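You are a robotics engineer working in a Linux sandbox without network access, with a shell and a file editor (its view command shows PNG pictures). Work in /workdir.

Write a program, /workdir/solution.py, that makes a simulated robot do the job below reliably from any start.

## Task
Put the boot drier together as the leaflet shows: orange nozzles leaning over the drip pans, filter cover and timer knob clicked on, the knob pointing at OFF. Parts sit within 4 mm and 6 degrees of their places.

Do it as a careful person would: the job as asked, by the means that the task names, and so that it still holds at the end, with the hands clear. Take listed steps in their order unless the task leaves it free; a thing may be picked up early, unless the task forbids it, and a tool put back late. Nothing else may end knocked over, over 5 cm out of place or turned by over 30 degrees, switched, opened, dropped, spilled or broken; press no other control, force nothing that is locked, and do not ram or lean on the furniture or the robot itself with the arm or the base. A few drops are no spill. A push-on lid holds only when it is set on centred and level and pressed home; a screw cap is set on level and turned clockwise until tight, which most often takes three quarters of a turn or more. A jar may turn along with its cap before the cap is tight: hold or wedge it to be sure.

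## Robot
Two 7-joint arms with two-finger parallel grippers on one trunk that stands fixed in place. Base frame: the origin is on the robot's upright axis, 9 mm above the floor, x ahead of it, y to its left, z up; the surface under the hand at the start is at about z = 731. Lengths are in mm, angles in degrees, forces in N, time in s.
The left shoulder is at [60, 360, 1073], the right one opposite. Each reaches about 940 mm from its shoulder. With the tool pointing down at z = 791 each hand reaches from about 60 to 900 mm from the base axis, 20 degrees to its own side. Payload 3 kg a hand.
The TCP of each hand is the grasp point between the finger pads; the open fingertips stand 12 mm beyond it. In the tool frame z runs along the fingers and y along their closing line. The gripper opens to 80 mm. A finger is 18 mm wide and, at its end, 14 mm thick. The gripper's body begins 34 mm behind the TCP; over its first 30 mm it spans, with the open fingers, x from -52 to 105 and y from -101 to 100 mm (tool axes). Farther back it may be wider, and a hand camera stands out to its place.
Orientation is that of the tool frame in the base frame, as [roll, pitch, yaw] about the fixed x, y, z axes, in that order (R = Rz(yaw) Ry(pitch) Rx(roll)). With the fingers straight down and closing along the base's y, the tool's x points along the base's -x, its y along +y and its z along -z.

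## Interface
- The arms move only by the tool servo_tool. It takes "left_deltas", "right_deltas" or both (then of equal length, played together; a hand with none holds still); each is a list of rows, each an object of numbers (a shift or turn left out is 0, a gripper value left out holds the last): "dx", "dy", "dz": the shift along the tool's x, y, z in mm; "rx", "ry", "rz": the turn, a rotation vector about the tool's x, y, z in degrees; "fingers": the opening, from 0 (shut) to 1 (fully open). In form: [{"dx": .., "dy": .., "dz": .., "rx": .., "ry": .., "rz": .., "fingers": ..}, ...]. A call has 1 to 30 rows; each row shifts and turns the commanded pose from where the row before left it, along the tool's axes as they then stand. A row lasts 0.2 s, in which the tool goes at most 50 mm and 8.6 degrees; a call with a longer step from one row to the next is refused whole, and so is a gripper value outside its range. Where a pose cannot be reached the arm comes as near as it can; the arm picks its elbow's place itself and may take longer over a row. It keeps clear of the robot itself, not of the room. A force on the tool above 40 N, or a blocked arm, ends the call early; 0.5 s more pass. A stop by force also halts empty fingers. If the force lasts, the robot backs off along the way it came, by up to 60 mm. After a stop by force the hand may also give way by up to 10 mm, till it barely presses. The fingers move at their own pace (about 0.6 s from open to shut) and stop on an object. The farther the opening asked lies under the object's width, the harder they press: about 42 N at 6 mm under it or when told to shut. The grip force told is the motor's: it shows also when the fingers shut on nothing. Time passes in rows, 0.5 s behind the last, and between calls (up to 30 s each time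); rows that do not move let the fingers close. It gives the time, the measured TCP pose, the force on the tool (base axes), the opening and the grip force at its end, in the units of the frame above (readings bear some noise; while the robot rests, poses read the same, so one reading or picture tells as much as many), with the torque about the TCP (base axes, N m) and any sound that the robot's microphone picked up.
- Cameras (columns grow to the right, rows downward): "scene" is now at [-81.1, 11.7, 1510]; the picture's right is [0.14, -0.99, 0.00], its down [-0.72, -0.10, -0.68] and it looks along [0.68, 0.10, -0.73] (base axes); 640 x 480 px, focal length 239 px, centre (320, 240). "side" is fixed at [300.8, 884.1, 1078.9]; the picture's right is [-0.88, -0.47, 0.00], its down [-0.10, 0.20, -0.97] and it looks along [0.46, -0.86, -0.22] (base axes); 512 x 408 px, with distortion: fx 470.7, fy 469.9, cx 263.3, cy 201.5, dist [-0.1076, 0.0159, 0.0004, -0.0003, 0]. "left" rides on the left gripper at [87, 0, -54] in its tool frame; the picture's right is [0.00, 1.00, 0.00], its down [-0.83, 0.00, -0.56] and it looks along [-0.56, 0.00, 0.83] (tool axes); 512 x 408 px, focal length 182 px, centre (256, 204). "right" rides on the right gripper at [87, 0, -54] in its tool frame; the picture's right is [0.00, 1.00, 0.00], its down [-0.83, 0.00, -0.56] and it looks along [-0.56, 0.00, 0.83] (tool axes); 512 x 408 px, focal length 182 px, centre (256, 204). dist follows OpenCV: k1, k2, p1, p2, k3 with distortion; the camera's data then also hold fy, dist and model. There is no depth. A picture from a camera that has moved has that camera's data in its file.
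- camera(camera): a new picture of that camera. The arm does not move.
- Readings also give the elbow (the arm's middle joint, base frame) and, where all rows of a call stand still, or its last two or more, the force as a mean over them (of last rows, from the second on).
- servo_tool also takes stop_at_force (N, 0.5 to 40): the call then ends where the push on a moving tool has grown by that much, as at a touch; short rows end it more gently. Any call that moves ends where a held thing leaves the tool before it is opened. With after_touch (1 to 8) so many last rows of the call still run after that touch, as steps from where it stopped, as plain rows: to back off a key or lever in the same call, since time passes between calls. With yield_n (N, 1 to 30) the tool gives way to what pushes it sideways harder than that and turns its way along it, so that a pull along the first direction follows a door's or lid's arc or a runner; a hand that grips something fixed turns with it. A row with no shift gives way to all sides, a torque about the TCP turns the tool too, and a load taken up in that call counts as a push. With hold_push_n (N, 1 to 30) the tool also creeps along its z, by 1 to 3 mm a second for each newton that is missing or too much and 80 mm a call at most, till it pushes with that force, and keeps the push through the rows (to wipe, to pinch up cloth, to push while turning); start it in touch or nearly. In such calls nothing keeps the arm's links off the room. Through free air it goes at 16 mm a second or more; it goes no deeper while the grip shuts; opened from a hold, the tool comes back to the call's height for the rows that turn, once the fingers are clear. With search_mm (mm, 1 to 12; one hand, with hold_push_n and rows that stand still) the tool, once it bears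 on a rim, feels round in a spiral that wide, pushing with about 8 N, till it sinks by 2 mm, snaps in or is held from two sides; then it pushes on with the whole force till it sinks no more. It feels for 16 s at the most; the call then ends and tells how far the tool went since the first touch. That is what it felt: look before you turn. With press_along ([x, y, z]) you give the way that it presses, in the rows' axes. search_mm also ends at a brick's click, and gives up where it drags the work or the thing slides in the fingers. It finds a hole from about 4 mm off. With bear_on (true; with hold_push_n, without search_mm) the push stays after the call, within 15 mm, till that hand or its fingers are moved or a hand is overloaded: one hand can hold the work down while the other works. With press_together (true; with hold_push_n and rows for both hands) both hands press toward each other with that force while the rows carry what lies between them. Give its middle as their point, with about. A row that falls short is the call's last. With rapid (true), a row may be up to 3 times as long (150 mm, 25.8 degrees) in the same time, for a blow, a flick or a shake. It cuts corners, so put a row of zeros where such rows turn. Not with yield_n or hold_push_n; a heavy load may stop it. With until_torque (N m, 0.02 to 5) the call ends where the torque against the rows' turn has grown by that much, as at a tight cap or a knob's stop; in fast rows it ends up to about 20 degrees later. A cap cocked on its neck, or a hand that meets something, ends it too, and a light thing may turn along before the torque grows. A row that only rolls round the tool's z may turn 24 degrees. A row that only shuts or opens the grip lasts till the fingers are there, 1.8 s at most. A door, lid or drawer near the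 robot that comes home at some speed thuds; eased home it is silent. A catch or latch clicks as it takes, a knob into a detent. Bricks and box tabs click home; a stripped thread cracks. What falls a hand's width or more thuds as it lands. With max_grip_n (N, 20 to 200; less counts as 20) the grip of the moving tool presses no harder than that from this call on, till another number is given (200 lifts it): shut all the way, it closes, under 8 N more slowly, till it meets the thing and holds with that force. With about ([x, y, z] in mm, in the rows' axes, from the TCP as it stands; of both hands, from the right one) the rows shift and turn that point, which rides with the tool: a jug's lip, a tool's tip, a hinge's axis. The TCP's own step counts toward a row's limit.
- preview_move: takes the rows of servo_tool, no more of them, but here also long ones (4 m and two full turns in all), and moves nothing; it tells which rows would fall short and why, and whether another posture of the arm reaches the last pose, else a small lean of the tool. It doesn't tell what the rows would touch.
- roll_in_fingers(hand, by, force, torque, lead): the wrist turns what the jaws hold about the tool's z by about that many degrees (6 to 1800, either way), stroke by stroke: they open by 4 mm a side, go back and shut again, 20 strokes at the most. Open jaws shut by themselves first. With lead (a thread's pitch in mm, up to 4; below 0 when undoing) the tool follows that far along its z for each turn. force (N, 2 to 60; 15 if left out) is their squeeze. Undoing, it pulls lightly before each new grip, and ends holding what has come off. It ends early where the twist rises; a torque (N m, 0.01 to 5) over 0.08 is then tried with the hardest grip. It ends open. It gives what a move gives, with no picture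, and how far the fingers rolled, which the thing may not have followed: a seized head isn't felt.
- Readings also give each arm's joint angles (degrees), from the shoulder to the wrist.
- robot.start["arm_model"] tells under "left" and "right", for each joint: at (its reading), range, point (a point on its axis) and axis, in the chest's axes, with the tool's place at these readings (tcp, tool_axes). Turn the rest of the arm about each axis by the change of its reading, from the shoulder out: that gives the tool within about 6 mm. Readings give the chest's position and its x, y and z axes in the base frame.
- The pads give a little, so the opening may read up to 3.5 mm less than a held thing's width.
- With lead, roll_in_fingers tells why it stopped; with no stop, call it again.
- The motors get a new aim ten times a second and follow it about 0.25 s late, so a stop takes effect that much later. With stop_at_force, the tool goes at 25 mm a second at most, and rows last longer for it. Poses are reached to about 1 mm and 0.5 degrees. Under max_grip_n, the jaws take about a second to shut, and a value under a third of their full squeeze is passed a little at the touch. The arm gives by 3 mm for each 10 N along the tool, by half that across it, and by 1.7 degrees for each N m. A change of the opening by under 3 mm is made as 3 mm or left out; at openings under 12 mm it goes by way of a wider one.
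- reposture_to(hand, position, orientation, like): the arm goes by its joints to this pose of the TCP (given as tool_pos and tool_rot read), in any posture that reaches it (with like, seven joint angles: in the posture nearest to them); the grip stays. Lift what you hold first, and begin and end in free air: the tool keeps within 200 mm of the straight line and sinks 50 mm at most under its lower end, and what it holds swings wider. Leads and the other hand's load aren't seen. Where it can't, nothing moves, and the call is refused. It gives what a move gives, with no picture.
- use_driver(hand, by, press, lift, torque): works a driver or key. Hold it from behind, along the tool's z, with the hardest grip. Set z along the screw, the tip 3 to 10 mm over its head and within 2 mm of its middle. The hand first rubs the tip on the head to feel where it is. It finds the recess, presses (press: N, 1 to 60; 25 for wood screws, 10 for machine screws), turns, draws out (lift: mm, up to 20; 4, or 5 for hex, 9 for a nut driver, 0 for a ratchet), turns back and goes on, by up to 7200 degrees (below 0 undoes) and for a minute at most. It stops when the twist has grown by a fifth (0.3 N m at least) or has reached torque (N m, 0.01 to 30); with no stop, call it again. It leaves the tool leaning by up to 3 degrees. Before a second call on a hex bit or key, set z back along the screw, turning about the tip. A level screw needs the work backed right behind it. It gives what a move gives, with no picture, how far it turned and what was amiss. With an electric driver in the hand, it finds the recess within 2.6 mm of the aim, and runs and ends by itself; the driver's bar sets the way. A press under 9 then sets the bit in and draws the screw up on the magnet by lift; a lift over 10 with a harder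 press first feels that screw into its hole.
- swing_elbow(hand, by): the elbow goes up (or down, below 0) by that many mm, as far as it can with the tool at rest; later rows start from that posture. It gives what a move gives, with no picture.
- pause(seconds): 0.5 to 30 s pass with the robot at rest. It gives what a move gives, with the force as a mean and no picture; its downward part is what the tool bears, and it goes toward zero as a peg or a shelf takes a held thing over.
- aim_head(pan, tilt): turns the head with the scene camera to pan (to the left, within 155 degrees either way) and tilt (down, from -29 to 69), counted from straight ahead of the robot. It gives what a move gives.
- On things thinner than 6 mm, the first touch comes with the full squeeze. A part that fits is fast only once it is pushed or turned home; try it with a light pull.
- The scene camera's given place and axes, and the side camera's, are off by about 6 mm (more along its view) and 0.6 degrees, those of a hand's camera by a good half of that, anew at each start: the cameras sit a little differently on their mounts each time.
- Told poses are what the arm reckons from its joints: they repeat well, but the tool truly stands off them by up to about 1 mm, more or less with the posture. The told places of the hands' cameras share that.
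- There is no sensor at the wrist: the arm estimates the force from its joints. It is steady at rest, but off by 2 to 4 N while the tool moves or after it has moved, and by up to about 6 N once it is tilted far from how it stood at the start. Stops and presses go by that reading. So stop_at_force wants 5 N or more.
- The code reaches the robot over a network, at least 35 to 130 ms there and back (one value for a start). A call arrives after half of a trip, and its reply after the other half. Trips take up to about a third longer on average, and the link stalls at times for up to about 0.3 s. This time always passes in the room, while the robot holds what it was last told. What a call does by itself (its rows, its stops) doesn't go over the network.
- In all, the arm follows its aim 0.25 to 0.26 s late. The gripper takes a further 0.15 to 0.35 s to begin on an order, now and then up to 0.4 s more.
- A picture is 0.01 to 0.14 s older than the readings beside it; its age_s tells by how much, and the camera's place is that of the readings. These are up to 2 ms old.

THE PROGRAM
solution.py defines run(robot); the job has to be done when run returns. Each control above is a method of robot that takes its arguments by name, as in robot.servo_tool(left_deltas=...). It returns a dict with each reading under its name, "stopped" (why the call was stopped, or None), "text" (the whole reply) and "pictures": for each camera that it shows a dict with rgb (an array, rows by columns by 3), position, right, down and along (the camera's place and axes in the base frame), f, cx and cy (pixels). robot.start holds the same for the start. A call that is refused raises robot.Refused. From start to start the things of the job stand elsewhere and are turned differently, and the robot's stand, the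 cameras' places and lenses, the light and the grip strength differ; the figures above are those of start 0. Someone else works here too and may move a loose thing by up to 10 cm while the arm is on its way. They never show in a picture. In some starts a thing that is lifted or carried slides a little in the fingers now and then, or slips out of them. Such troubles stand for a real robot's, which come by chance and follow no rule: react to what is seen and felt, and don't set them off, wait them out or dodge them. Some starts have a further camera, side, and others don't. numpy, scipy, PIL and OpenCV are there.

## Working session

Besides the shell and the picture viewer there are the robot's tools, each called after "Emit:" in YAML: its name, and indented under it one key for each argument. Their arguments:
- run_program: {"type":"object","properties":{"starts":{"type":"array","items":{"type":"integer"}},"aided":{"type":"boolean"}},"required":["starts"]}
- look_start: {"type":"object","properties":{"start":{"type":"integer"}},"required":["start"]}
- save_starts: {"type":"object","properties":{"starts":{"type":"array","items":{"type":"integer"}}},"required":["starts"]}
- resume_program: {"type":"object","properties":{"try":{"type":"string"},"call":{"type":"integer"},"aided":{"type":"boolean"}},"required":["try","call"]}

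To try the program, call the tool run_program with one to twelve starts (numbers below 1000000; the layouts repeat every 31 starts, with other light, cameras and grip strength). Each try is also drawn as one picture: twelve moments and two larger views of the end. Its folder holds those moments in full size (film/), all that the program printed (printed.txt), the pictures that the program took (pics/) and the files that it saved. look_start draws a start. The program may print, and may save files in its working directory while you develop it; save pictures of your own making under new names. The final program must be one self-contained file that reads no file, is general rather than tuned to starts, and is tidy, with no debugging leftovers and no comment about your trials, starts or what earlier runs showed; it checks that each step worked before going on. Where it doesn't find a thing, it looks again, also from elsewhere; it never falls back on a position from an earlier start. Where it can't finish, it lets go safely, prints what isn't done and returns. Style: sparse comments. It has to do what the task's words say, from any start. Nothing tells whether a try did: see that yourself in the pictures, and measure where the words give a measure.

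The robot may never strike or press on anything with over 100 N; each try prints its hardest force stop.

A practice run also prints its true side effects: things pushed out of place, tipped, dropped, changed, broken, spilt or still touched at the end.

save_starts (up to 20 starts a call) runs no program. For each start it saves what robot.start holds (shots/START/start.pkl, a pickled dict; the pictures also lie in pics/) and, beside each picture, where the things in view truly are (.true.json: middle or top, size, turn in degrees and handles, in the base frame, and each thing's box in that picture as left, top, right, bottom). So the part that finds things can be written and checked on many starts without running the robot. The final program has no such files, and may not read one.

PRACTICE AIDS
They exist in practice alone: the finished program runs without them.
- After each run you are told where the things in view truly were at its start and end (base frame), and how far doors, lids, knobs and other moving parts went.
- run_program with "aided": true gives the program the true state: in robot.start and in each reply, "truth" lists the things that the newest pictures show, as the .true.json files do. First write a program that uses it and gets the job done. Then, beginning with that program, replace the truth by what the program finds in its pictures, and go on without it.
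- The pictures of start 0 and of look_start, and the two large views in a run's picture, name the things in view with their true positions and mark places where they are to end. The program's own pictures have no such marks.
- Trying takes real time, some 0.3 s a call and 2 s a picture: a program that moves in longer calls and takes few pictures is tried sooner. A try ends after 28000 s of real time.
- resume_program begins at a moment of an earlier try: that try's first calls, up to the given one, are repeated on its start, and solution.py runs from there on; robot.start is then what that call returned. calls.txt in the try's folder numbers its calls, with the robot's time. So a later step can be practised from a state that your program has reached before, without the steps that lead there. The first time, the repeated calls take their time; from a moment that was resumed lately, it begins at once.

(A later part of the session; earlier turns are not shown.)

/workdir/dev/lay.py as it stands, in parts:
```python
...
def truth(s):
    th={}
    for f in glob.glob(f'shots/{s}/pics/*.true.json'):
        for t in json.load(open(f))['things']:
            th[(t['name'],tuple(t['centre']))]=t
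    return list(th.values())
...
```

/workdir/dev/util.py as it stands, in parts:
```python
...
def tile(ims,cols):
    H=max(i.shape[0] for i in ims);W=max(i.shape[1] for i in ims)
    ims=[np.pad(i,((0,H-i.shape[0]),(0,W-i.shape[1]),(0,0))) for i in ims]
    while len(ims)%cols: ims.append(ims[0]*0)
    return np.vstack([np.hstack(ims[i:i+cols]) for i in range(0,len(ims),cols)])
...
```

View /workdir/pics/m1.png

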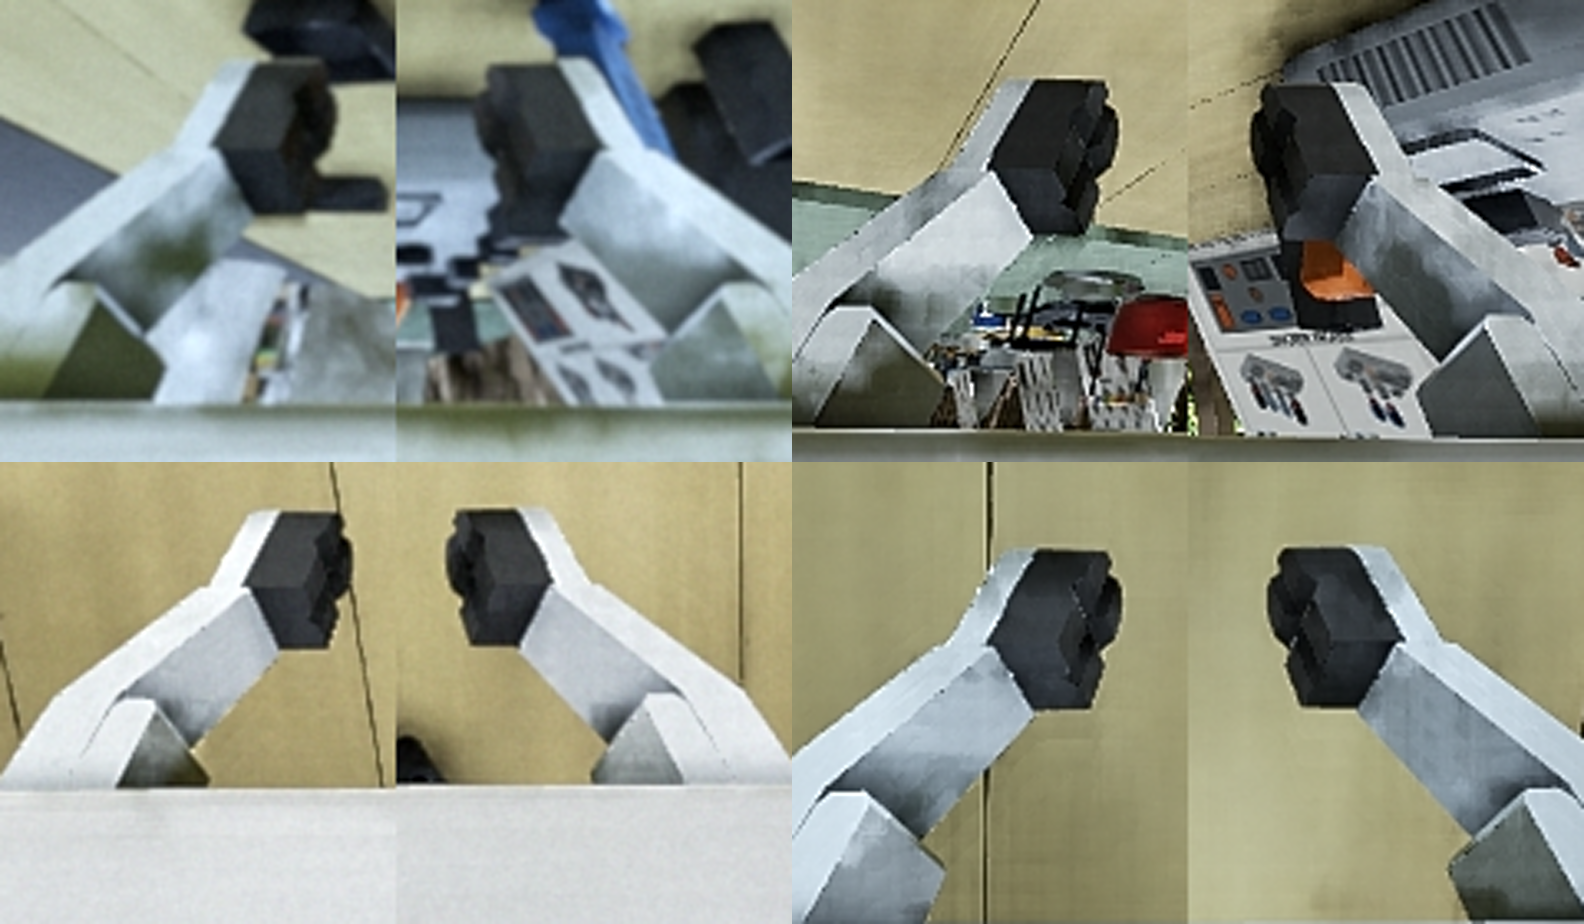

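```bash
cd /workdir; mkdir -p src; cat > src/10_geometry.py <<'E'
"""Assembles the boot drier: finds the parts by fitting their shapes to the hand cameras'
pictures, then picks, places and checks them in the leaflet's order."""
import itertools

import cv2
import numpy as np
from scipy import ndimage
from scipy.spatial import ConvexHull
from scipy.spatial.transform import Rotation

X, Y, Z = np.eye(3)
HANDS = ("left", "right")


# ---------------------------------------------------------------- geometry

def pose(rot=np.eye(3), at=(0, 0, 0)):
    out = np.eye(4)
    out[:3, :3], out[:3, 3] = rot, at
    return out


def shift(by):
    return pose(at=by)


def turn(vector, about=(0, 0, 0)):
    """A turn by a rotation vector in degrees about a point."""
    rot = cv2.Rodrigues(np.radians(np.asarray(vector, float)))[0]
    return pose(rot, about - rot @ about)


def turn_of(frame):
    return Rotation.from_matrix(frame[:3, :3]).as_rotvec(degrees=True)


def inv(frame):
    return pose(frame[:3, :3].T, -frame[:3, :3].T @ frame[:3, 3])


def apply(frame, points):
    return np.asarray(points) @ frame[:3, :3].T + frame[:3, 3]


def norm(vectors):
    return np.linalg.norm(vectors, axis=-1)


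def unit(vectors):
    return vectors / np.maximum(norm(vectors)[..., None], 1e-9)


def angle(a, b):
    return np.degrees(np.arccos(np.clip(unit(a) @ unit(b), -1, 1)))


def heading(vector):
    return np.degrees(np.arctan2(vector[1], vector[0]))


def wrap(degrees):
    return (degrees + 180) % 360 - 180


def oblong(width, depth, radius=0.0, at=(0, 0)):
    """Outline of a rectangle with rounded corners."""
    arc = np.radians([0, 30, 60, 90] if radius else [45])
    corner = np.c_[width / 2 - radius * (1 - np.cos(arc)), depth / 2 - radius * (1 - np.sin(arc))]
    return np.vstack([corner * sign for sign in itertools.product((1, -1), repeat=2)]) + at


def disc(diameter, at=(0, 0)):
    arc = np.radians(np.arange(0, 360, 12))
    return np.c_[np.cos(arc), np.sin(arc)] * diameter / 2 + at


def prism(outline, *heights):
    return np.vstack([np.c_[outline, np.full(len(outline), z)] for z in heights])


def block(xs, ys, zs):
    return np.array(list(itertools.product(xs, ys, zs)), float)


class Convex:
    """A convex hull: its planes, and sample points along its edges."""

    def __init__(self, points):
        hull = ConvexHull(points)
        self.corners = points[hull.vertices]
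        self.planes = np.unique(hull.equations.round(5), axis=0)
        rows = []
        for i, k in itertools.product(range(len(hull.simplices)), range(3)):
            j = hull.neighbors[i, k]
            one, other = hull.equations[[i, j], :3]
            if i < j and one @ other < 0.99999:
                a, b = points[np.delete(hull.simplices[i], k)]
                count = max(1, round(norm(b - a) / 2))
                rows += [[a + (b - a) * (m + 0.5) / count, (b - a) / count, one, other] for m in range(count)]
        self.edges = np.array(rows)

    def span(self, origin, rays):
        slope = rays @ self.planes[:, :3].T + 1e-12
        reach = -(self.planes[:, :3] @ origin + self.planes[:, 3]) / slope
        return np.where(slope < 0, reach, 0).max(1), np.where(slope > 0, reach, np.inf).min(1)

    def distance(self, points):
        return (points @ self.planes[:, :3].T + self.planes[:, 3]).max(1)


class Solid:
    """A painted convex piece, perhaps hollow. Only the edges of crisp pieces are measured."""

    def __init__(self, paint, points, hollow=None, crisp=True):
        self.paint, self.crisp = paint, crisp
        self.outer = Convex(points)
        self.inner = None if hollow is None else Convex(hollow)
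        self.centre = (points.min(0) + points.max(0)) / 2
        self.radius = norm(points - self.centre).max()
        self.edges = self.outer.edges
        if self.inner:
            rim = self.inner.edges[self.outer.distance(self.inner.edges[:, 0]) > -0.01].copy()
            rim[:, 2:, :2] *= -1
            self.edges = np.concatenate([self.edges, rim])

    def hit(self, origin, rays):
        near, far = self.outer.span(origin, rays)
        if self.inner:
            enter, leave = self.inner.span(origin, rays)
            near = np.where((enter < near + 0.01) & (leave > near), leave + 0.01, near)
        return np.where(near < far, near, np.inf)


class Shape:
    """A rigid thing made of solids, in its own frame."""

    def __init__(self, solids):
        self.solids = solids
        self.corners = np.vstack([s.outer.corners for s in solids])
        self.low, self.high = self.corners.min(0), self.corners.max(0)
        self.centre = (self.low + self.high) / 2
        self.radius = norm(self.corners - self.centre).max()
        crisp = [s for s in solids if s.crisp]
        self.edges = np.concatenate([s.edges for s in crisp] or [np.zeros((0, 4, 3))])
        self.edge_paint = np.repeat([s.paint for s in crisp], [len(s.edges) for s in crisp]).astype(int)

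    def cast(self, origin, rays):
        """Distance and paint at which each ray meets the shape."""
        depth, paint = np.full(len(rays), np.inf), np.zeros(len(rays), int)
        for solid in self.solids:
            which = passing(solid.centre - origin, solid.radius, rays)
            if len(which):
                found = solid.hit(origin, rays[which])
                nearer = found < depth[which]
                depth[which[nearer]], paint[which[nearer]] = found[nearer], solid.paint
        return depth, paint


def passing(centre, radius, rays):
    """Indices of the rays from the origin that pass through a ball."""
    beyond = centre @ centre - radius ** 2
    return np.flatnonzero(rays @ centre > (np.sqrt(beyond) if beyond > 0 else -np.inf))


E
cat > src/20_shapes.py <<'E'
# ---------------------------------------------------------------- the kit and the hand

TABLE, DARK, GREY, WHITE, ORANGE, BLUE, BROWN, VAGUE = range(8)
DECK = 55.0


def vents(paint, count, pitch, size, centre):
    return [Solid(paint, block(*np.c_[-np.array(size), size] / 2) + centre + np.multiply(pitch, i - (count - 1) / 2))
            for i in range(count)]


def tube(width, depth, height):
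    return Shape([Solid(DARK, prism(oblong(width, depth, 3), 0, height),
                        prism(oblong(width - 6, depth - 6), 0, height))])


BOOT_PORTS, GLOVE_PORTS = [(-110, 48), (110, 48)], [(-38, 56), (38, 56)]
PAN_BEDS = [(-108, -38), (108, -38)]
FILTER_BED, CEDAR_CUP, SPINDLE = (-30, -40), (0, 10), (40, -46)

UNIT = Shape(
    [Solid(GREY, np.vstack([prism(oblong(284, 164, 6), 3, DECK - 3), prism(oblong(278, 158, 3), 0, DECK)])),
     Solid(DARK, prism(oblong(58, 38, 3, FILTER_BED), DECK, DECK + 10),
           prism(oblong(52, 32, 0, FILTER_BED), DECK, DECK + 10)),
     Solid(DARK, prism(disc(34, CEDAR_CUP), DECK, DECK + 10), prism(disc(28, CEDAR_CUP), DECK, DECK + 10)),
     Solid(VAGUE, prism(disc(6, SPINDLE), DECK, DECK + 10), crisp=False)]
    + [Solid(DARK, prism(oblong(26, 36, 0, at), DECK, DECK + 16)) for at in BOOT_PORTS]
    + [Solid(DARK, prism(oblong(22, 18, 0, at), DECK, DECK + 14)) for at in GLOVE_PORTS]
    + [Solid(VAGUE, prism(oblong(63, 73, 5, at), DECK, DECK + 5), prism(oblong(56, 66, 2, at), DECK, DECK + 5),
             crisp=False) for at in PAN_BEDS])
FILTER = Shape([Solid(WHITE, prism(oblong(50, 30), 0, 22))])
COVER = Shape([Solid(DARK, prism(oblong(64, 44, 3), 0, 26), prism(oblong(59, 39), 0, 26)),
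               Solid(DARK, prism(oblong(64, 44), 26, 28))] + vents(GREY, 9, (6, 0, 0), (3, 34, 0.2), (0, 0, 28.1)))
KNOB = Shape([Solid(ORANGE, np.vstack([prism(disc(30), 0, 18), prism(disc(27), 20)])),
              Solid(WHITE, block((-1.5, 1.5), (2, 13), (20, 20.2)))])
CEDAR = Shape([Solid(BROWN, prism(disc(26), 0, 26))])
PAN = Shape([Solid(DARK, prism(oblong(54, 64, 4), 0, 18), prism(oblong(49, 59), 2, 18))])
GLOVE_DUCT, BOOT_DUCT = tube(30, 26, 55), tube(34, 44, 95)
BLADE = [(15, 25), (25, 50), (23, 78), (20.5, 84), (15, 89), (8, 91.3), (0, 92)]
PADDLE = Shape([Solid(BLUE, prism(oblong(22, 18), 0, 14)), Solid(BLUE, prism(oblong(30, 26), 14, 25)),
                Solid(BLUE, np.vstack([block((-x, x), (-8, 8), [z]) for x, z in BLADE]))])
HORN = [(17, 22, 40), (17, -22, 40), (16, 17, 48), (13, -24, 90), (13, -41, 90), (13, -49, 82)]
NOZZLE = Shape([Solid(ORANGE, prism(oblong(26, 36), 0, 16)), Solid(ORANGE, prism(oblong(34, 44), 16, 40)),
                Solid(ORANGE, np.vstack([block((-x, x), [y], [z]) for x, y, z in HORN]))])

FINGER = Shape([Solid(DARK, block((-8.8, 8.8), (1.5, 10.5), (-6, 12))),
                Solid(VAGUE, block((-9, 9), (-2, 1.5), (-6.2, 12.2)), crisp=False),
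                Solid(GREY, block((-8.8, 8.8), (10.5, 14), (-6, 12)), crisp=False),
                Solid(GREY, np.vstack([block((-8.8, 8.8), (10.5, 14), [-6]), block((-10, 10), (18, 26), [-21])]),
                      crisp=False),
                Solid(VAGUE, np.vstack([block((-9.5, 9.5), (14, 15.5), (12.5, -6)),
                                        block((-11, 11), [28], [-21])]), crisp=False),
                Solid(VAGUE, block((-11.5, 11.5), (9, 28), (-36, -21)), crisp=False)])
PALM = Shape([Solid(VAGUE, block((-21, 21), (-105, 105), (-100, -33)), crisp=False)])


E
cat > src/30_fit.py <<'E'
# ---------------------------------------------------------------- fitting shapes to pictures

TABLE_RGB = np.array([170, 160, 110], np.float32)
FREE = 50.0
ON_TABLE = (FREE, FREE, 0.4, 0.1, 0.1, FREE)


def contrast_table():
    """For each paint against each other, the colour weights that are larger on the first."""
    table = np.zeros((VAGUE + 1, VAGUE + 1, 3))
    light, warm, cool = np.ones(3), np.array([1, -1.2, -0.5]), np.array([-1.2, -0.5, 1])
    pairs = {(TABLE, DARK): light, (GREY, DARK): light, (WHITE, DARK): light,
             (ORANGE, DARK): (1, 0, -0.6), (BROWN, DARK): (1, 0, -0.5), (BLUE, DARK): (-0.8, 0, 1),
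             (GREY, TABLE): (-0.5, -0.25, 1), (WHITE, TABLE): (-0.35, -0.2, 1),
             (ORANGE, BLUE): (1, 0, -1), (BROWN, BLUE): (1, 0, -1)}
    for ground in (TABLE, GREY, WHITE):
        pairs.update({(ORANGE, ground): warm, (BROWN, ground): warm, (BLUE, ground): cool})
    for (a, b), weights in pairs.items():
        table[a, b] = unit(np.array(weights, float))
        table[b, a] = -table[a, b]
    return table


CONTRAST = contrast_table()


class Body:
    """A shape at a pose: in the base frame, or in the tool's frame while a hand holds it."""

    def __init__(self, shape, frame, hand=None):
        self.shape, self.frame, self.hand = shape, frame, hand

    @property
    def centre(self):
        return apply(self.frame, self.shape.centre)


class View:
    """A hand camera's picture, with the tool's pose and the fingers as they stood."""

    def __init__(self, hand, picture, tool, mount, opening):
        self.hand, self.frame, self.mount = hand, tool, mount
        self.focal, self.middle = picture["f"], np.array([picture["cx"], picture["cy"]]) - 0.5
        self.rgb = balanced(picture["rgb"])
        side = shift(Y * opening / 2)
        self.fingers = [Body(FINGER, side, hand), Body(FINGER, turn(180 * Z) @ side, hand)]
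        self.gripper = self.fingers + [Body(PALM, pose(), hand)]

    @property
    def camera(self):
        return self.frame @ self.mount.frame

    def seen(self, body):
        """The body's pose in the camera's frame."""
        return inv(self.mount.frame if body.hand else self.camera) @ body.frame

    def pixels(self, points):
        return self.middle + self.focal * points[..., :2] / np.maximum(points[..., 2:], 1.0)

    def rays(self, pixels):
        return unit(np.c_[(pixels - self.middle) / self.focal, np.ones(len(pixels))])

    def within(self, pixels, margin=3):
        return ((pixels > margin) & (pixels < np.array(self.rgb.shape[1::-1]) - 1 - margin)).all(-1)

    def cast(self, pixels, bodies):
        """Distance and paint that the bodies and the gripper should show at the pixels."""
        rays = self.rays(pixels)
        depth, paint = np.full(len(rays), np.inf), np.full(len(rays), TABLE)
        for body in [b for b in bodies if b.hand in (None, self.hand)] + self.gripper:
            seen = self.seen(body)
            which = passing(apply(seen, body.shape.centre), body.shape.radius, rays)
            if len(which):
                found, colour = body.shape.cast(inv(seen)[:3, 3], rays[which] @ seen[:3, :3])
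                nearer = found < depth[which]
                depth[which[nearer]], paint[which[nearer]] = found[nearer], colour[nearer]
        return depth, paint

    def outline(self, body):
        """The body's contours: points in its frame, their pixels, outward normals, paints and lengths."""
        seen, edges = self.seen(body), body.shape.edges
        sight = edges[:, 0] - inv(seen)[:3, 3]
        which = np.flatnonzero((sight * edges[:, 2]).sum(1) * (sight * edges[:, 3]).sum(1) < 0)
        points, steps, one, other = edges[which].transpose(1, 0, 2) @ seen[:3, :3].T
        points = points + seen[:3, 3]
        pixels = self.pixels(points)
        along = self.pixels(points + steps) - pixels
        normals = unit(along)[:, ::-1] * (1, -1)
        normals *= np.sign(((self.pixels(points + 0.1 * (one + other)) - pixels) * normals).sum(1))[:, None]
        keep = self.within(pixels) & (points[:, 2] > 20)
        return (edges[which[keep], 0], pixels[keep], normals[keep], body.shape.edge_paint[which[keep]],
                norm(along[keep]))


def balanced(rgb):
    """The picture scaled so that the table has its usual colour."""
    rgb = rgb.astype(np.float32)
    some = rgb[:300:4, ::4].reshape(-1, 3)
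    red, green, blue = some.T
    wood = (green > 70) & (blue < 0.93 * green) & (blue > 0.4 * green) & (abs(red / (green + 1) - 1.05) < 0.17)
    return rgb * (TABLE_RGB / np.median(some[wood], axis=0)) if wood.sum() > 200 else rgb


def sample(image, pixels):
    pixels = pixels.astype(np.float32)
    return cv2.remap(image, pixels[..., 0], pixels[..., 1], cv2.INTER_LINEAR, borderMode=cv2.BORDER_REPLICATE)


class Trace:
    """Where a picture shows a body's visible contours, sought within some pixels of where they should be."""

    def __init__(self, view, body, scene, reach):
        self.view, self.body = view, body
        points, pixels, normals, paint, length = view.outline(body)
        probes = pixels + np.array([0, -0.7, 1.0, 2.2])[:, None, None] * normals
        depth, shown = (a.reshape(4, -1) for a in view.cast(probes.reshape(-1, 2), scene))
        weights = CONTRAST[paint, shown[2]]
        keep = ((depth[0] > norm(apply(view.seen(body), points)) - 2) & (shown[1] == paint)
                & (shown[2] == shown[3]) & weights.any(1))
        self.points, self.normals, self.length = points[keep], normals[keep], length[keep]
        self.found, self.weight = pixels[keep], np.zeros(keep.sum())
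        if keep.any():
            self.seek(weights[keep], reach)

    def seek(self, weights, reach):
        steps = np.arange(-reach - 1.25, reach + 1.3, 0.5)
        line = self.found[:, None] + steps[:, None] * self.normals[:, None]
        aside = (self.normals[:, ::-1] * (1, -1))[:, None]
        colours = sum(sample(self.view.rgb, line + k * aside) for k in (-1, 0, 1)) / 3
        level = (colours * weights[:, None]).sum(2)
        fall, steps = level[:, :-3] - level[:, 3:], steps[:-3] + 0.75
        inner = fall[:, 1:-1]
        peaks = np.where((inner >= fall[:, :-2]) & (inner > fall[:, 2:]), np.maximum(inner, 0), 0)
        best = (peaks * np.exp(-0.5 * (steps[1:-1] / reach) ** 2)).argmax(1)
        rows = np.arange(len(best))
        before, peak, after = (fall[rows, best + k] for k in range(3))
        fine = np.clip(0.25 * (after - before) / np.maximum(2 * peak - before - after, 1e-3), -0.5, 0.5)
        self.found = self.found + (steps[best + 1] + fine)[:, None] * self.normals
        self.weight = np.clip((peaks[rows, best] - 5) / 15, 0, 1) * self.length

    def misfit(self):
        """Each point's miss in pixels, its place in the base frame, and the miss's gradient there."""
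        view, camera = self.view, self.view.camera
        points = apply(view.seen(self.body), self.points)
        miss = ((view.pixels(points) - self.found) * self.normals).sum(1)
        depth = np.maximum(points[:, 2:], 1.0)
        slope = np.c_[self.normals, -(self.normals * points[:, :2] / depth).sum(1)] * view.focal / depth
        return miss, apply(camera, points), slope @ camera[:3, :3].T


class Unknown:
    """Lets a thing's frame shift and turn about a pivot, as far as the spreads (mm, degrees) make likely."""

    def __init__(self, thing, spread, pivot=None):
        self.thing, self.start, self.spread = thing, thing.frame, np.array(spread, float)
        self.pivot = thing.frame[:3, 3] if pivot is None else np.array(pivot, float)
        self.change = np.zeros(6)

    def step(self, by):
        self.change += by
        self.thing.frame = shift(self.change[:3]) @ turn(self.change[3:], self.pivot) @ self.start

    def jacobian(self, trace, points, slope):
        view, body = trace.view, trace.body
        if self.thing is body:
            sign, parent = 1, view.frame if body.hand else pose()
        elif self.thing is view.mount:
            sign, parent = -1, view.frame
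        elif self.thing is view and not body.hand:
            sign, parent = -1, pose()
        else:
            return None
        arm = points - apply(parent, self.pivot + self.change[:3])
        return sign * np.c_[slope @ parent[:3, :3], np.radians(np.cross(arm, slope) @ parent[:3, :3])]


def fit(views, bodies, unknowns, scene, reaches=(6, 3, 2)):
    """Moves the unknowns till the bodies' contours lie on the pictures' edges. Returns the last traces."""
    prior = np.concatenate([u.spread for u in unknowns]) ** -2
    for reach in reaches:
        traces = [Trace(view, body, scene, reach) for view in views
                  for body in bodies + (view.fingers if any(u.thing is view.mount for u in unknowns) else [])]
        for width in (0.6 * reach, 0.35 * reach, 0.2 * reach):
            normal = np.diag(prior)
            pull = -prior * np.concatenate([u.change for u in unknowns])
            for trace in traces:
                miss, points, slope = trace.misfit()
                blocks = {i: u.jacobian(trace, points, slope) for i, u in enumerate(unknowns)}
                used = [i for i in blocks if blocks[i] is not None]
                if used and len(miss):
                    columns = np.concatenate([np.arange(6) + 6 * i for i in used])
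                    jacobian = np.hstack([blocks[i] for i in used])
                    weighted = jacobian.T * (trace.weight / (1 + (miss / width) ** 2))
                    normal[np.ix_(columns, columns)] += weighted @ jacobian
                    pull[columns] -= weighted @ miss
            for unknown, by in zip(unknowns, np.linalg.solve(normal, pull).reshape(-1, 6)):
                unknown.step(by)
    return traces


def support(traces, body):
    """The share of the body's visible contour that lies on edges, and that contour's length in pixels."""
    mine = [t for t in traces if t.body is body]
    total = sum(t.length.sum() for t in mine)
    good = sum(np.minimum(3 * t.weight, t.length)[abs(t.misfit()[0]) < 1].sum() for t in mine)
    return good / max(total, 1.0), total


E
cat > dev/build.sh <<'E'
#!/bin/bash
# build.sh [extra files...] : core -> dev/core.py ; core+extras -> solution.py
cd /workdir; cat src/[0-9]*.py > dev/core.py
cat dev/core.py "$@" > solution.py
E
chmod +x dev/build.sh; cat src/[0-9]*.py > dev/core.py
cat > dev/calib.py <<'E'
import sys; sys.path.insert(0,'dev')
from core import *
from util import tile,near
import pickle,time
np.set_printoptions(precision=2,suppress=True,linewidth=170)
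SH={'drier unit':UNIT,'boot duct':BOOT_DUCT,'glove duct':GLOVE_DUCT,'boot nozzle':NOZZLE,'glove paddle':PADDLE,'drip pan':PAN,'air filter':FILTER,'cedar block':CEDAR,'filter cover':COVER,'timer knob':KNOB}
M0=pose(Rotation.from_euler('xyz',[-34.22,0,90],degrees=True).as_matrix(),[87,0,-54])
def campose(p):
    u,_,v=np.linalg.svd(np.stack([p['right'],p['down'],p['along']],1)); return pose(u@v,p['position'])
def tbody(t):
    sh=SH[t['name']]; b=Body(sh,shift([*t['centre'][:2],t['foot_top_z'][0]])@turn(Z*t['yaw'])@shift(-sh.centre*[1,1,0])); b.name=t['name']; return b
def draw(view,bodies,scene,k=3,crop=None,reach=2):
    im=cv2.resize(np.clip(view.rgb[:,:,::-1],0,255).astype(np.uint8),None,fx=k,fy=k,interpolation=cv2.INTER_CUBIC)
    for b in bodies:
        pts,px,n,_,_=view.outline(b)
        if not len(px): continue
        vis=view.cast(px,scene)[0]>norm(apply(view.seen(b),pts))-2
        for q in px[vis]: cv2.circle(im,tuple(((q+.5)*k*16-8).astype(int)),14,(0,255,0),-1,cv2.LINE_AA,4)
    if crop is not None:
        px=view.pixels(apply(view.seen(crop),crop.shape.corners)); a=np.maximum(px.min(0)-8,0)*k; b=(px.max(0)+8)*k
        im=im[int(a[1]):int(b[1]),int(a[0]):int(b[0])]
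    return im
def load(s,usetool=False):
    import lay
    L=pickle.load(open(f'runs/006_start{s}/log.pkl','rb'))
    scene=[tbody(t) for t in lay.truth(s) if t['name'] in SH]
    if s==10:
        [b for b in scene if b.name=='cedar block'][0].frame[:2,3]=497,184
    mounts={h:Body(None,M0.copy()) for h in HANDS}; views=[]
    for h,r,st in L:
        if r.get('part') in(None,'hand'): continue
        p=r['pictures'][h]; tool=pose(Rotation.from_euler('xyz',st[h+'_tool_rot'],degrees=True).as_matrix(),st[h+'_tool_pos'])
        v=View(h,p,tool if usetool else campose(p)@inv(M0),mounts[h],st[h+'_width']); v.part=r['part']; v.told=tool; v.cam0=campose(p); views.append(v)
    return scene,mounts,views
def adjust(scene,mounts,views):
    um=[Unknown(m,(3,3,3,.4,.4,.4)) for m in mounts.values()]
    fit(views[::3],[],um,scene,(12,8,4))
    ub=[Unknown(b,(1,1,.4,.1,.1,1)) for b in scene]
    uv=[Unknown(v,(.4,.4,.4,.08,.08,.08)) for v in views]
    tr=fit(views,scene,um+ub+uv,scene,(4,2,1.5))
    return um,ub,uv,tr
if __name__=='__main__':
  for s in(16,14):
    for usetool in(0,1):
        scene,mounts,views=load(s,usetool); t0=time.time()
        um,ub,uv,tr=adjust(scene,mounts,views)
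        print(s,usetool,time.time()-t0,[u.change for u in um],'view sd',np.std([u.change for u in uv],0))
        if not usetool:
            for u in ub: print('  ',u.thing.name,u.change,np.array(support(tr,u.thing)))
E
sed -i 's/self.edge_paint = np.repeat(\[s.paint for s in crisp\], \[len(s.edges) for s in crisp\]).astype(int)/self.edge_paint = np.array([s.paint for s in crisp for _ in s.edges], int)/' src/10_geometry.py; cat src/[0-9]*.py > dev/core.py; export OMP_NUM_THREADS=1; python3 dev/calib.py
```

```text
16 0 2.962824821472168 [array([ 4.64, -0.35, -7.43, -0.24, -0.22,  0.01]), array([-1.93, -0.84,  0.13, -0.17,  1.  , -0.03])] view sd [0.6  0.66 0.67 0.1  0.06 0.1 ]
   drier unit [ 0.97  0.55  1.64 -0.04  0.03  0.16] [   0.27 2852.71]
   boot duct [-1.14 -1.03 -1.48 -0.01  0.02 -0.79] [   0.81 1118.98]
   boot nozzle [ 0.08  0.64 -0.58 -0.02 -0.    0.05] [  0.58 773.08]
   glove duct [-0.21 -0.3  -1.22  0.02  0.05  0.58] [   0.75 1372.  ]
   glove paddle [-0.13  0.15 -2.09 -0.01 -0.01  0.93] [   0.9  2833.69]
   drip pan [ 0.35  0.39  0.26  0.03  0.   -0.19] [   0.52 2052.78]
   boot duct [ 0.7  -0.37 -0.07  0.04 -0.27 -0.76] [   0.44 4697.27]
   boot nozzle [ 0.29 -1.6  -1.56  0.06  0.11  0.38] [   0.58 5093.87]
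   glove duct [-1.12 -0.78  0.04  0.   -0.   -1.08] [  0.56 563.44]
   glove paddle [ 0.87  0.98 -0.05 -0.04  0.05 -0.67] [   0.34 2624.85]
   drip pan [-0.77 -0.86 -0.74  0.05  0.1   0.14] [   0.59 2525.65]
   air filter [ 0.01  1.02 -0.35  0.    0.01 -0.01] [  0.53 509.01]
   cedar block [-0.67  0.19 -0.22 -0.    0.    0.  ] [  0.69 175.76]
   filter cover [ 1.37 -2.45  0.79  0.02 -0.   -0.22] [   0.35 1019.79]
   timer knob [-0.75 -0.95 -0.97  0.   -0.01  0.4 ] [   0.51 2455.22]
16 1 3.1260287761688232 [array([ 4.66, -0.28, -7.12, -0.28, -0.33,  0.03]), array([-1.84, -0.68,  0.27, -0.12,  0.93,  0.04])] view sd [0.44 0.62 0.71 0.08 0.09 0.1 ]
14 0 4.556685447692871 [array([-0.88,  1.84,  2.72, -0.23,  0.77, -0.32]), array([-1.11, -0.99,  2.19,  0.07,  0.78, -0.1 ])] view sd [0.86 0.9  0.67 0.11 0.12 0.13]
   drier unit [ 0.24 -0.93 -0.07 -0.09  0.01 -0.57] [   0.26 8028.32]
   boot duct [-0.1  -0.53  0.22  0.03 -0.    0.17] [   0.8  6644.65]
   boot nozzle [ 0.7   1.1   0.28 -0.03 -0.02 -1.04] [   0.58 1932.14]
   glove duct [ 0.36  1.76  0.05 -0.04  0.04  2.34] [   0.7 2022. ]
   glove paddle [ 0.04  1.69  1.17 -0.06  0.12  1.3 ] [   0.77 5394.26]
   drip pan [ 0.67  0.25 -0.58  0.17  0.03  0.6 ] [   0.51 3410.93]
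   boot duct [ 1.   -1.69 -0.36  0.07  0.03 -0.42] [   0.7  2429.71]
   boot nozzle [ 2.05 -4.06 -1.16  0.02  0.    1.18] [   0.7  1217.77]
   glove duct [-1.7  -1.87 -0.3   0.02 -0.01  1.28] [  0.66 613.9 ]
   glove paddle [ 1.2  -2.36 -0.17 -0.03  0.01  0.03] [  0.64 993.85]
   drip pan [-0.27 -0.83 -1.19  0.    0.13 -0.06] [   0.64 7205.97]
   air filter [ 1.26  0.67 -0.26 -0.    0.07  0.33] [   0.51 4239.69]
   cedar block [ 1.48 -1.79 -0.22  0.01  0.01  0.2 ] [   0.62 2496.24]
   filter cover [ 0.3  -0.76 -0.39  0.04  0.15 -0.4 ] [    0.74 20427.03]
   timer knob [-1.27  0.28 -0.4   0.   -0.   -0.03] [  0.48 454.82]
14 1 4.544649600982666 [array([-0.93,  1.73,  2.7 , -0.22,  0.81, -0.39]), array([-0.86, -0.97,  2.45,  0.07,  0.59, -0.07])] view sd [0.48 0.72 0.68 0.09 0.11 0.15]
```

```bash
cd /workdir; cat > dev/shapefit.py <<'E'
import sys,json,os; sys.path.insert(0,'dev')
import core,calib
from calib import *
from scipy.spatial import cKDTree
PAR=json.load(open('dev/par.json')) if os.path.exists('dev/par.json') else {}
DEF={}
def P(n,d): DEF[n]=d; return PAR.setdefault(n,float(d))
def spec():
    D=P('deck',55); S={}
    fb=(P('fbx',-30),P('fby',-40)); cc=(P('ccx',0),P('ccy',10)); fh=P('fh',10); ch=P('ch',10)
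    W,L,ur=P('uw',284),P('ul',164),P('ur',4)
    body=np.vstack([prism(oblong(W-2*ur*(1-np.cos(a)),L-2*ur*(1-np.cos(a)),ur*np.cos(a)+0.5),ur*(1-np.sin(a)),D-ur*(1-np.sin(a))) for a in np.radians([0,30,60,90])])
    S['drier unit']=[(GREY,body,None,1),(DARK,prism(oblong(P('fw',58),P('fl',38),P('fr',3),fb),D,D+fh),prism(oblong(P('fiw',52),P('fil',32),0,fb),D,D+fh),1),
      (DARK,prism(disc(P('co',34),cc),D,D+ch),prism(disc(P('ci',28),cc),D,D+ch),1),(VAGUE,prism(disc(6,(40,-46)),D,D+10),None,0)]
    for s in(-1,1):
        S['drier unit']+=[(DARK,prism(oblong(P('bw',26),P('bl',36),0,(s*P('bx',110),P('by',48))),D,D+P('bh',16)),None,1),(DARK,prism(oblong(P('gw',22),P('gl',18),0,(s*P('gx',38),P('gy',56))),D,D+P('gh',14)),None,1),
          (VAGUE,prism(oblong(63,73,5,(s*110,-38)),D,D+5),prism(oblong(56,66,2,(s*110,-38)),D,D+5),0)]
    S['air filter']=[(WHITE,prism(oblong(P('aw',50),P('al',30)),0,P('ah',22)),None,1)]
    w,l,h=P('vw',64),P('vl',44),P('vh',28)
    S['filter cover']=[(DARK,prism(oblong(w,l,P('vr',3)),0,h-2),None,1),(DARK,prism(oblong(w,l),h-2,h),None,1)]+[(GREY,prism(oblong(P('vsw',3),P('vsl',34),0,(i*P('vsp',6),0)),h,h+.2),None,1) for i in range(-4,5)]
    h=P('kh',20)
    S['timer knob']=[(ORANGE,np.vstack([prism(disc(P('kd',30)),0,h-2),prism(disc(P('kd2',27)),h)]),None,1),(WHITE,block((-P('kmw',1.5),P('kmw',1.5)),(P('km0',2),P('km1',13)),(h,h+.2)),None,1)]
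    S['cedar block']=[(BROWN,prism(disc(P('cd',26)),0,P('cdh',26)),None,1)]
    S['drip pan']=[(DARK,prism(oblong(P('pw',54),P('pl',64),P('pr',4)),0,P('ph',18)),None,1)]
    S['glove duct']=[(DARK,prism(oblong(P('gdw',30),P('gdl',26),P('gdr',3)),0,P('gdh',55)),None,1)]
    S['boot duct']=[(DARK,prism(oblong(P('bdw',34),P('bdl',44),P('bdr',3)),0,P('bdh',95)),None,1)]
    z1,z2=P('paz1',14),P('paz2',25)
    BL=[(P('bl0',15),z2),(P('bl1',25),P('bl1z',50)),(P('bl2',23),76),(P('bl3',20.5),84),(15,P('bl4z',89)),(8,P('bl5z',91.3)),(0.01,P('bl6z',92))]
    S['glove paddle']=[(BLUE,prism(oblong(P('paw',22),P('pal',18)),0,z1),None,1),(BLUE,prism(oblong(P('pacw',30),P('pacl',26)),z1,z2),None,1),(BLUE,np.vstack([block((-x,x),(-P('blt',8),P('blt',8)),[z]) for x,z in BL]),None,1)]
    z1,z2=P('nz1',16),P('nz2',40)
    def ring(x,y,z,r): return [[sx*(x-r+r*np.cos(e)),y+r*np.sin(e)*np.cos(a),z+r*np.sin(e)*np.sin(a)] for sx in(-1,1) for e in np.radians([20,55,90]) for a in np.radians(np.arange(0,360,30))]
    r=P('hr',4)
    horn=np.array(ring(P('h0x',17),P('h0y',18),P('h0z',39),r)+ring(P('h1x',17),P('h1y',-18),40,r)+ring(P('h2x',13),P('h2y',-25),P('h2z',86),r)+ring(P('h2x',13),P('h3y',-39),P('h2z',86),r)+ring(P('h4x',13),P('h4y',-45),P('h4z',80),r)+ring(P('h5x',16.5),P('h5y',13),P('h5z',48),r))
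    S['boot nozzle']=[(ORANGE,prism(oblong(P('nw',26),P('nl',36)),0,z1),None,1),(ORANGE,prism(oblong(P('ncw',34),P('ncl',44)),z1,z2),None,1),(ORANGE,horn,None,1)]
    S['boot nozzle']+=[(DARK,prism(oblong(P('nsw',18),P('nsl',2.2),0,(0,P('nsy',-32)+i*P('nsp',4.3))),PAR['h2z']+r,PAR['h2z']+r+.2),None,1) for i in(-1,0,1)]
    a,y1,z0,z1=P('tx',8.8),P('ty',10.5),P('tz0',-6),P('tz1',12)
    S['finger']=[(DARK,block((-a,a),(1.5,y1),(z0,z1)),None,1),(VAGUE,block((-a-.2,a+.2),(-2,1.5),(z0-.2,z1+.2)),None,0),(GREY,block((-a,a),(y1,14.5),(z0,z1)),None,0),
       (GREY,np.vstack([block((-a,a),(y1,14),[z0]),block((-10,10),(18,26),[-21])]),None,0),(VAGUE,np.vstack([block((-9.5,9.5),(14.5,15.5),(12.5,-6)),block((-11,11),[28],[-21])]),None,0),(VAGUE,block((-11.5,11.5),(9,28),(-36,-21)),None,0)]
    return S
ALL=dict(SH,finger=FINGER)
def build():
    S=spec(); names=list(DEF); dS={}
    for n in names:
        PAR[n]+=.01; dS[n]=spec(); PAR[n]-=.01
    for k,sol in S.items():
        sh=ALL[k]; sh.__init__([Solid(p,o,i,bool(c)) for p,o,i,c in sol]); D=[]
        for j,s in enumerate(sh.solids):
            if not s.crisp: continue
            no=len(s.outer.edges)
            for w,E in((1,s.edges[:no]),(2,s.edges[no:])):
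                if not len(E): continue
                V=sol[j][w]; dV=np.stack([(dS[n][k][j][w]-V)/.01 for n in names],-1)
                for p,st,_,_ in E:
                    u=unit(st); t=(V-p)@u; on=np.flatnonzero(norm(V-p-t[:,None]*u)<1e-5); a,b=on[t[on].argmin()],on[t[on].argmax()]
                    D.append((dV[a]*t[b]-dV[b]*t[a])/(t[b]-t[a]))
        sh.D=np.array(D); sh.tree=cKDTree(sh.edges[:,0])
    return names
if __name__=='__main__':
    names=build(); runs=[]
    for s in(10,12,14,16):
        scene,mounts,views=load(s)
        um=[Unknown(m,(3,3,3,.4,.4,.4)) for m in mounts.values()]
        fit(views[::3],[],um,scene,(12,8,4))
        runs.append((s,scene,views,um+[Unknown(b,(.7,.7,.4,.1,.1,.7)) for b in scene]+[Unknown(v,(.4,.4,.4,.08,.08,.08)) for v in views]))
    G=['f','k1']+['bias%d'%i for i in range(1,7)]; g=np.zeros(len(G)); n=len(names)+len(G)
    for reach in eval(sys.argv[1]):
        TR=[[Trace(v,b,scene,reach) for v in views for b in scene+v.fingers if norm(v.seen(b)[:3,3])<330 and not(s==10 and v.part=='cedar block' and getattr(b,'name','')=='cedar block')] for s,scene,views,U in runs]
        A=np.diag([1/3.**2]*len(names)+[1,1]+[10]*6); bb=-np.diag(A)*np.r_[[PAR[k]-DEF[k] for k in names],g]; back=[]
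        for (s,scene,views,U),tr in zip(runs,TR):
            pr=np.concatenate([u.spread for u in U])**-2; m=len(pr); N=np.diag(np.r_[pr,np.zeros(n)]); pull=np.r_[-pr*np.concatenate([u.change for u in U]),np.zeros(n)]
            for t in tr:
                if not len(t.points): continue
                miss,pts,sl=t.misfit(); bl={i:u.jacobian(t,pts,sl) for i,u in enumerate(U)}; used=[i for i in bl if bl[i] is not None]
                idx=t.body.shape.tree.query(t.points)[1]; Rb=(t.view.camera@t.view.seen(t.body))[:3,:3]
                q=t.found-t.view.middle; rad=(q*t.normals).sum(1)
                JG=np.c_[rad/182.5,rad*(q**2).sum(1)/182.5**2*.01,np.eye(7)[t.body.shape.edge_paint[idx]][:,1:]]
                miss=miss+JG@g; t.miss=miss
                J=np.hstack([bl[i] for i in used]+[np.einsum('ij,ijk->ik',sl@Rb,t.body.shape.D[idx]),JG]); c=np.r_[np.concatenate([np.arange(6)+6*i for i in used]),m+np.arange(n)]
                Wj=J.T*(t.weight/(1+(miss/(.3*reach))**2)); N[np.ix_(c,c)]+=Wj@J; pull[c]-=Wj@miss
            K=np.linalg.solve(N[:m,:m],np.c_[N[:m,m:],pull[:m]]); A+=N[m:,m:]-N[m:,:m]@K[:,:-1]; bb+=pull[m:]-N[m:,:m]@K[:,-1]; back.append(K)
        d=np.linalg.solve(A,bb)
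        for k,x in zip(names,d): PAR[k]+=x
        g+=d[len(names):]
        for (s,scene,views,U),K in zip(runs,back):
            for u,by in zip(U,(K[:,-1]-K[:,:-1]@d).reshape(-1,6)): u.step(by)
        build()
    print(' '.join(f'{k}={PAR[k]:.2f}' for k in names)); print(dict(zip(G,g.round(2).tolist())))
    json.dump(PAR,open('dev/par.json','w'))
    for (s,scene,views,U),tr in zip(runs,TR):
        print(s,U[0].change,U[1].change,'view sd',np.std([u.change for u in U[17:]],0))
    print({k:round(float(np.median(np.abs(np.concatenate([t.miss for tr in TR for t in tr if t.body.shape is sh and len(t.points)])))),2) for k,sh in ALL.items()})
    pickle.dump([(s,[(b.name,b.frame) for b in scene],[v.frame for v in views],[u.thing.frame for u in U[:2]]) for s,scene,views,U in runs],open('dev/adj.pkl','wb'))
def restore(s0):
    build()
    for s,bs,vs,ms in pickle.load(open('dev/adj.pkl','rb')):
        if s==s0:
            scene,mounts,views=load(s)
            for b,(n,f) in zip(scene,bs): b.frame=f
            for v,f in zip(views,vs): v.frame=f
            for m,f in zip(mounts.values(),ms): m.frame=f
            return scene,mounts,views
E
export OMP_NUM_THREADS=1; time python3 dev/shapefit.py "[8,8,6,6,5,4,3,3,2,2,1.5,1.5]"
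cat > dev/show1.py <<'E'
import sys; sys.path.insert(0,'dev')
from shapefit import *
scene,mounts,views=restore(10)
v=[v for v in views if v.part=='drier unit'][19]
a=draw(v,scene+v.fingers,scene,3)[150:1100,150:1400]
scene,mounts,views=restore(16); ims=[]
for name,ii in(('boot nozzle',(8,10,2)),('glove paddle',(11,))):
  for i in ii:
    v=[v for v in views if v.part==name][i]; b=min([b for b in scene if b.name==name],key=lambda b:norm(v.seen(b)[:3,3]))
    ims.append(draw(v,[b],scene,4,b)[:475])
cv2.imwrite('pics/m1.png',tile([a,tile(ims,2)],2)[:,:2000])
E
python3 dev/show1.py
```

```text
deck=50.26 fbx=-30.14 fby=-43.07 ccx=0.80 ccy=7.21 fh=9.92 ch=10.97 uw=293.15 ul=178.41 ur=1.99 fw=63.18 fl=41.49 fr=9.26 fiw=40.46 fil=20.89 co=37.94 ci=18.41 bw=29.21 bl=43.46 bx=110.58 by=47.85 bh=21.79 gw=26.48 gl=23.91 gx=39.18 gy=53.49 gh=20.27 aw=51.99 al=32.62 ah=19.55 vw=68.97 vl=50.95 vh=25.86 vr=6.01 vsw=6.38 vsl=37.82 vsp=5.61 kh=23.65 kd=35.35 kd2=31.99 kmw=0.81 km0=2.84 km1=14.04 cd=26.82 cdh=17.17 pw=59.25 pl=69.64 pr=7.42 ph=17.85 gdw=34.33 gdl=30.14 gdr=6.76 gdh=57.86 bdw=38.48 bdl=47.74 bdr=6.31 bdh=98.42 paz1=3.12 paz2=22.15 bl0=12.17 bl1=22.94 bl1z=48.98 bl2=23.26 bl3=22.48 bl4z=88.46 bl5z=91.30 bl6z=91.43 paw=21.10 pal=16.23 pacw=22.34 pacl=18.95 blt=7.63 nz1=16.69 nz2=45.18 hr=2.32 h0x=19.77 h0y=22.42 h0z=41.09 h1x=19.60 h1y=-21.84 h2x=16.71 h2y=-25.56 h2z=93.79 h3y=-42.76 h4x=16.41 h4y=-51.01 h4z=88.34 h5x=16.50 h5y=13.00 h5z=48.00 nw=32.42 nl=43.55 ncw=37.92 ncl=48.96 nsw=21.18 nsl=2.65 nsy=-34.74 nsp=4.92 tx=18.97 ty=9.45 tz0=-2.57 tz1=2.51
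{'f': 2.03, 'k1': -1.01, 'bias1': -0.28, 'bias2': -0.1, 'bias3': 0.72, 'bias4': -0.98, 'bias5': 0.9, 'bias6': -0.12}
10 [  8.54  -2.68 -18.66  -0.11   0.41  -0.4 ] [ 12.75   2.33 -18.68   0.15  -0.03   0.04] view sd [0.59 0.69 0.52 0.07 0.06 0.12]
12 [ 12.89  -2.93 -18.34   0.22   0.55  -0.26] [0. 0. 0. 0. 0. 0.] view sd [0.68 0.72 0.69 0.05 0.06 0.1 ]
14 [  7.56   1.4  -14.32  -0.07   1.33  -0.21] [ 11.43   0.17 -12.02   0.39  -0.19  -0.16] view sd [0.59 0.8  0.56 0.07 0.07 0.12]
16 [  8.62   1.54 -31.62   0.48   2.13   0.34] [ 10.64   2.1  -14.38   0.35  -0.3    0.41] view sd [0.56 0.67 0.71 0.05 0.04 0.11]
{'drier unit': 0.94, 'boot duct': 0.76, 'glove duct': 0.64, 'boot nozzle': 0.66, 'glove paddle': 1.35, 'drip pan': 0.84, 'air filter': 1.27, 'cedar block': 0.98, 'filter cover': 0.96, 'timer knob': 0.6, 'finger': 1.25}
real	0m48.337s
user	0m47.213s
sys	0m0.649s
```

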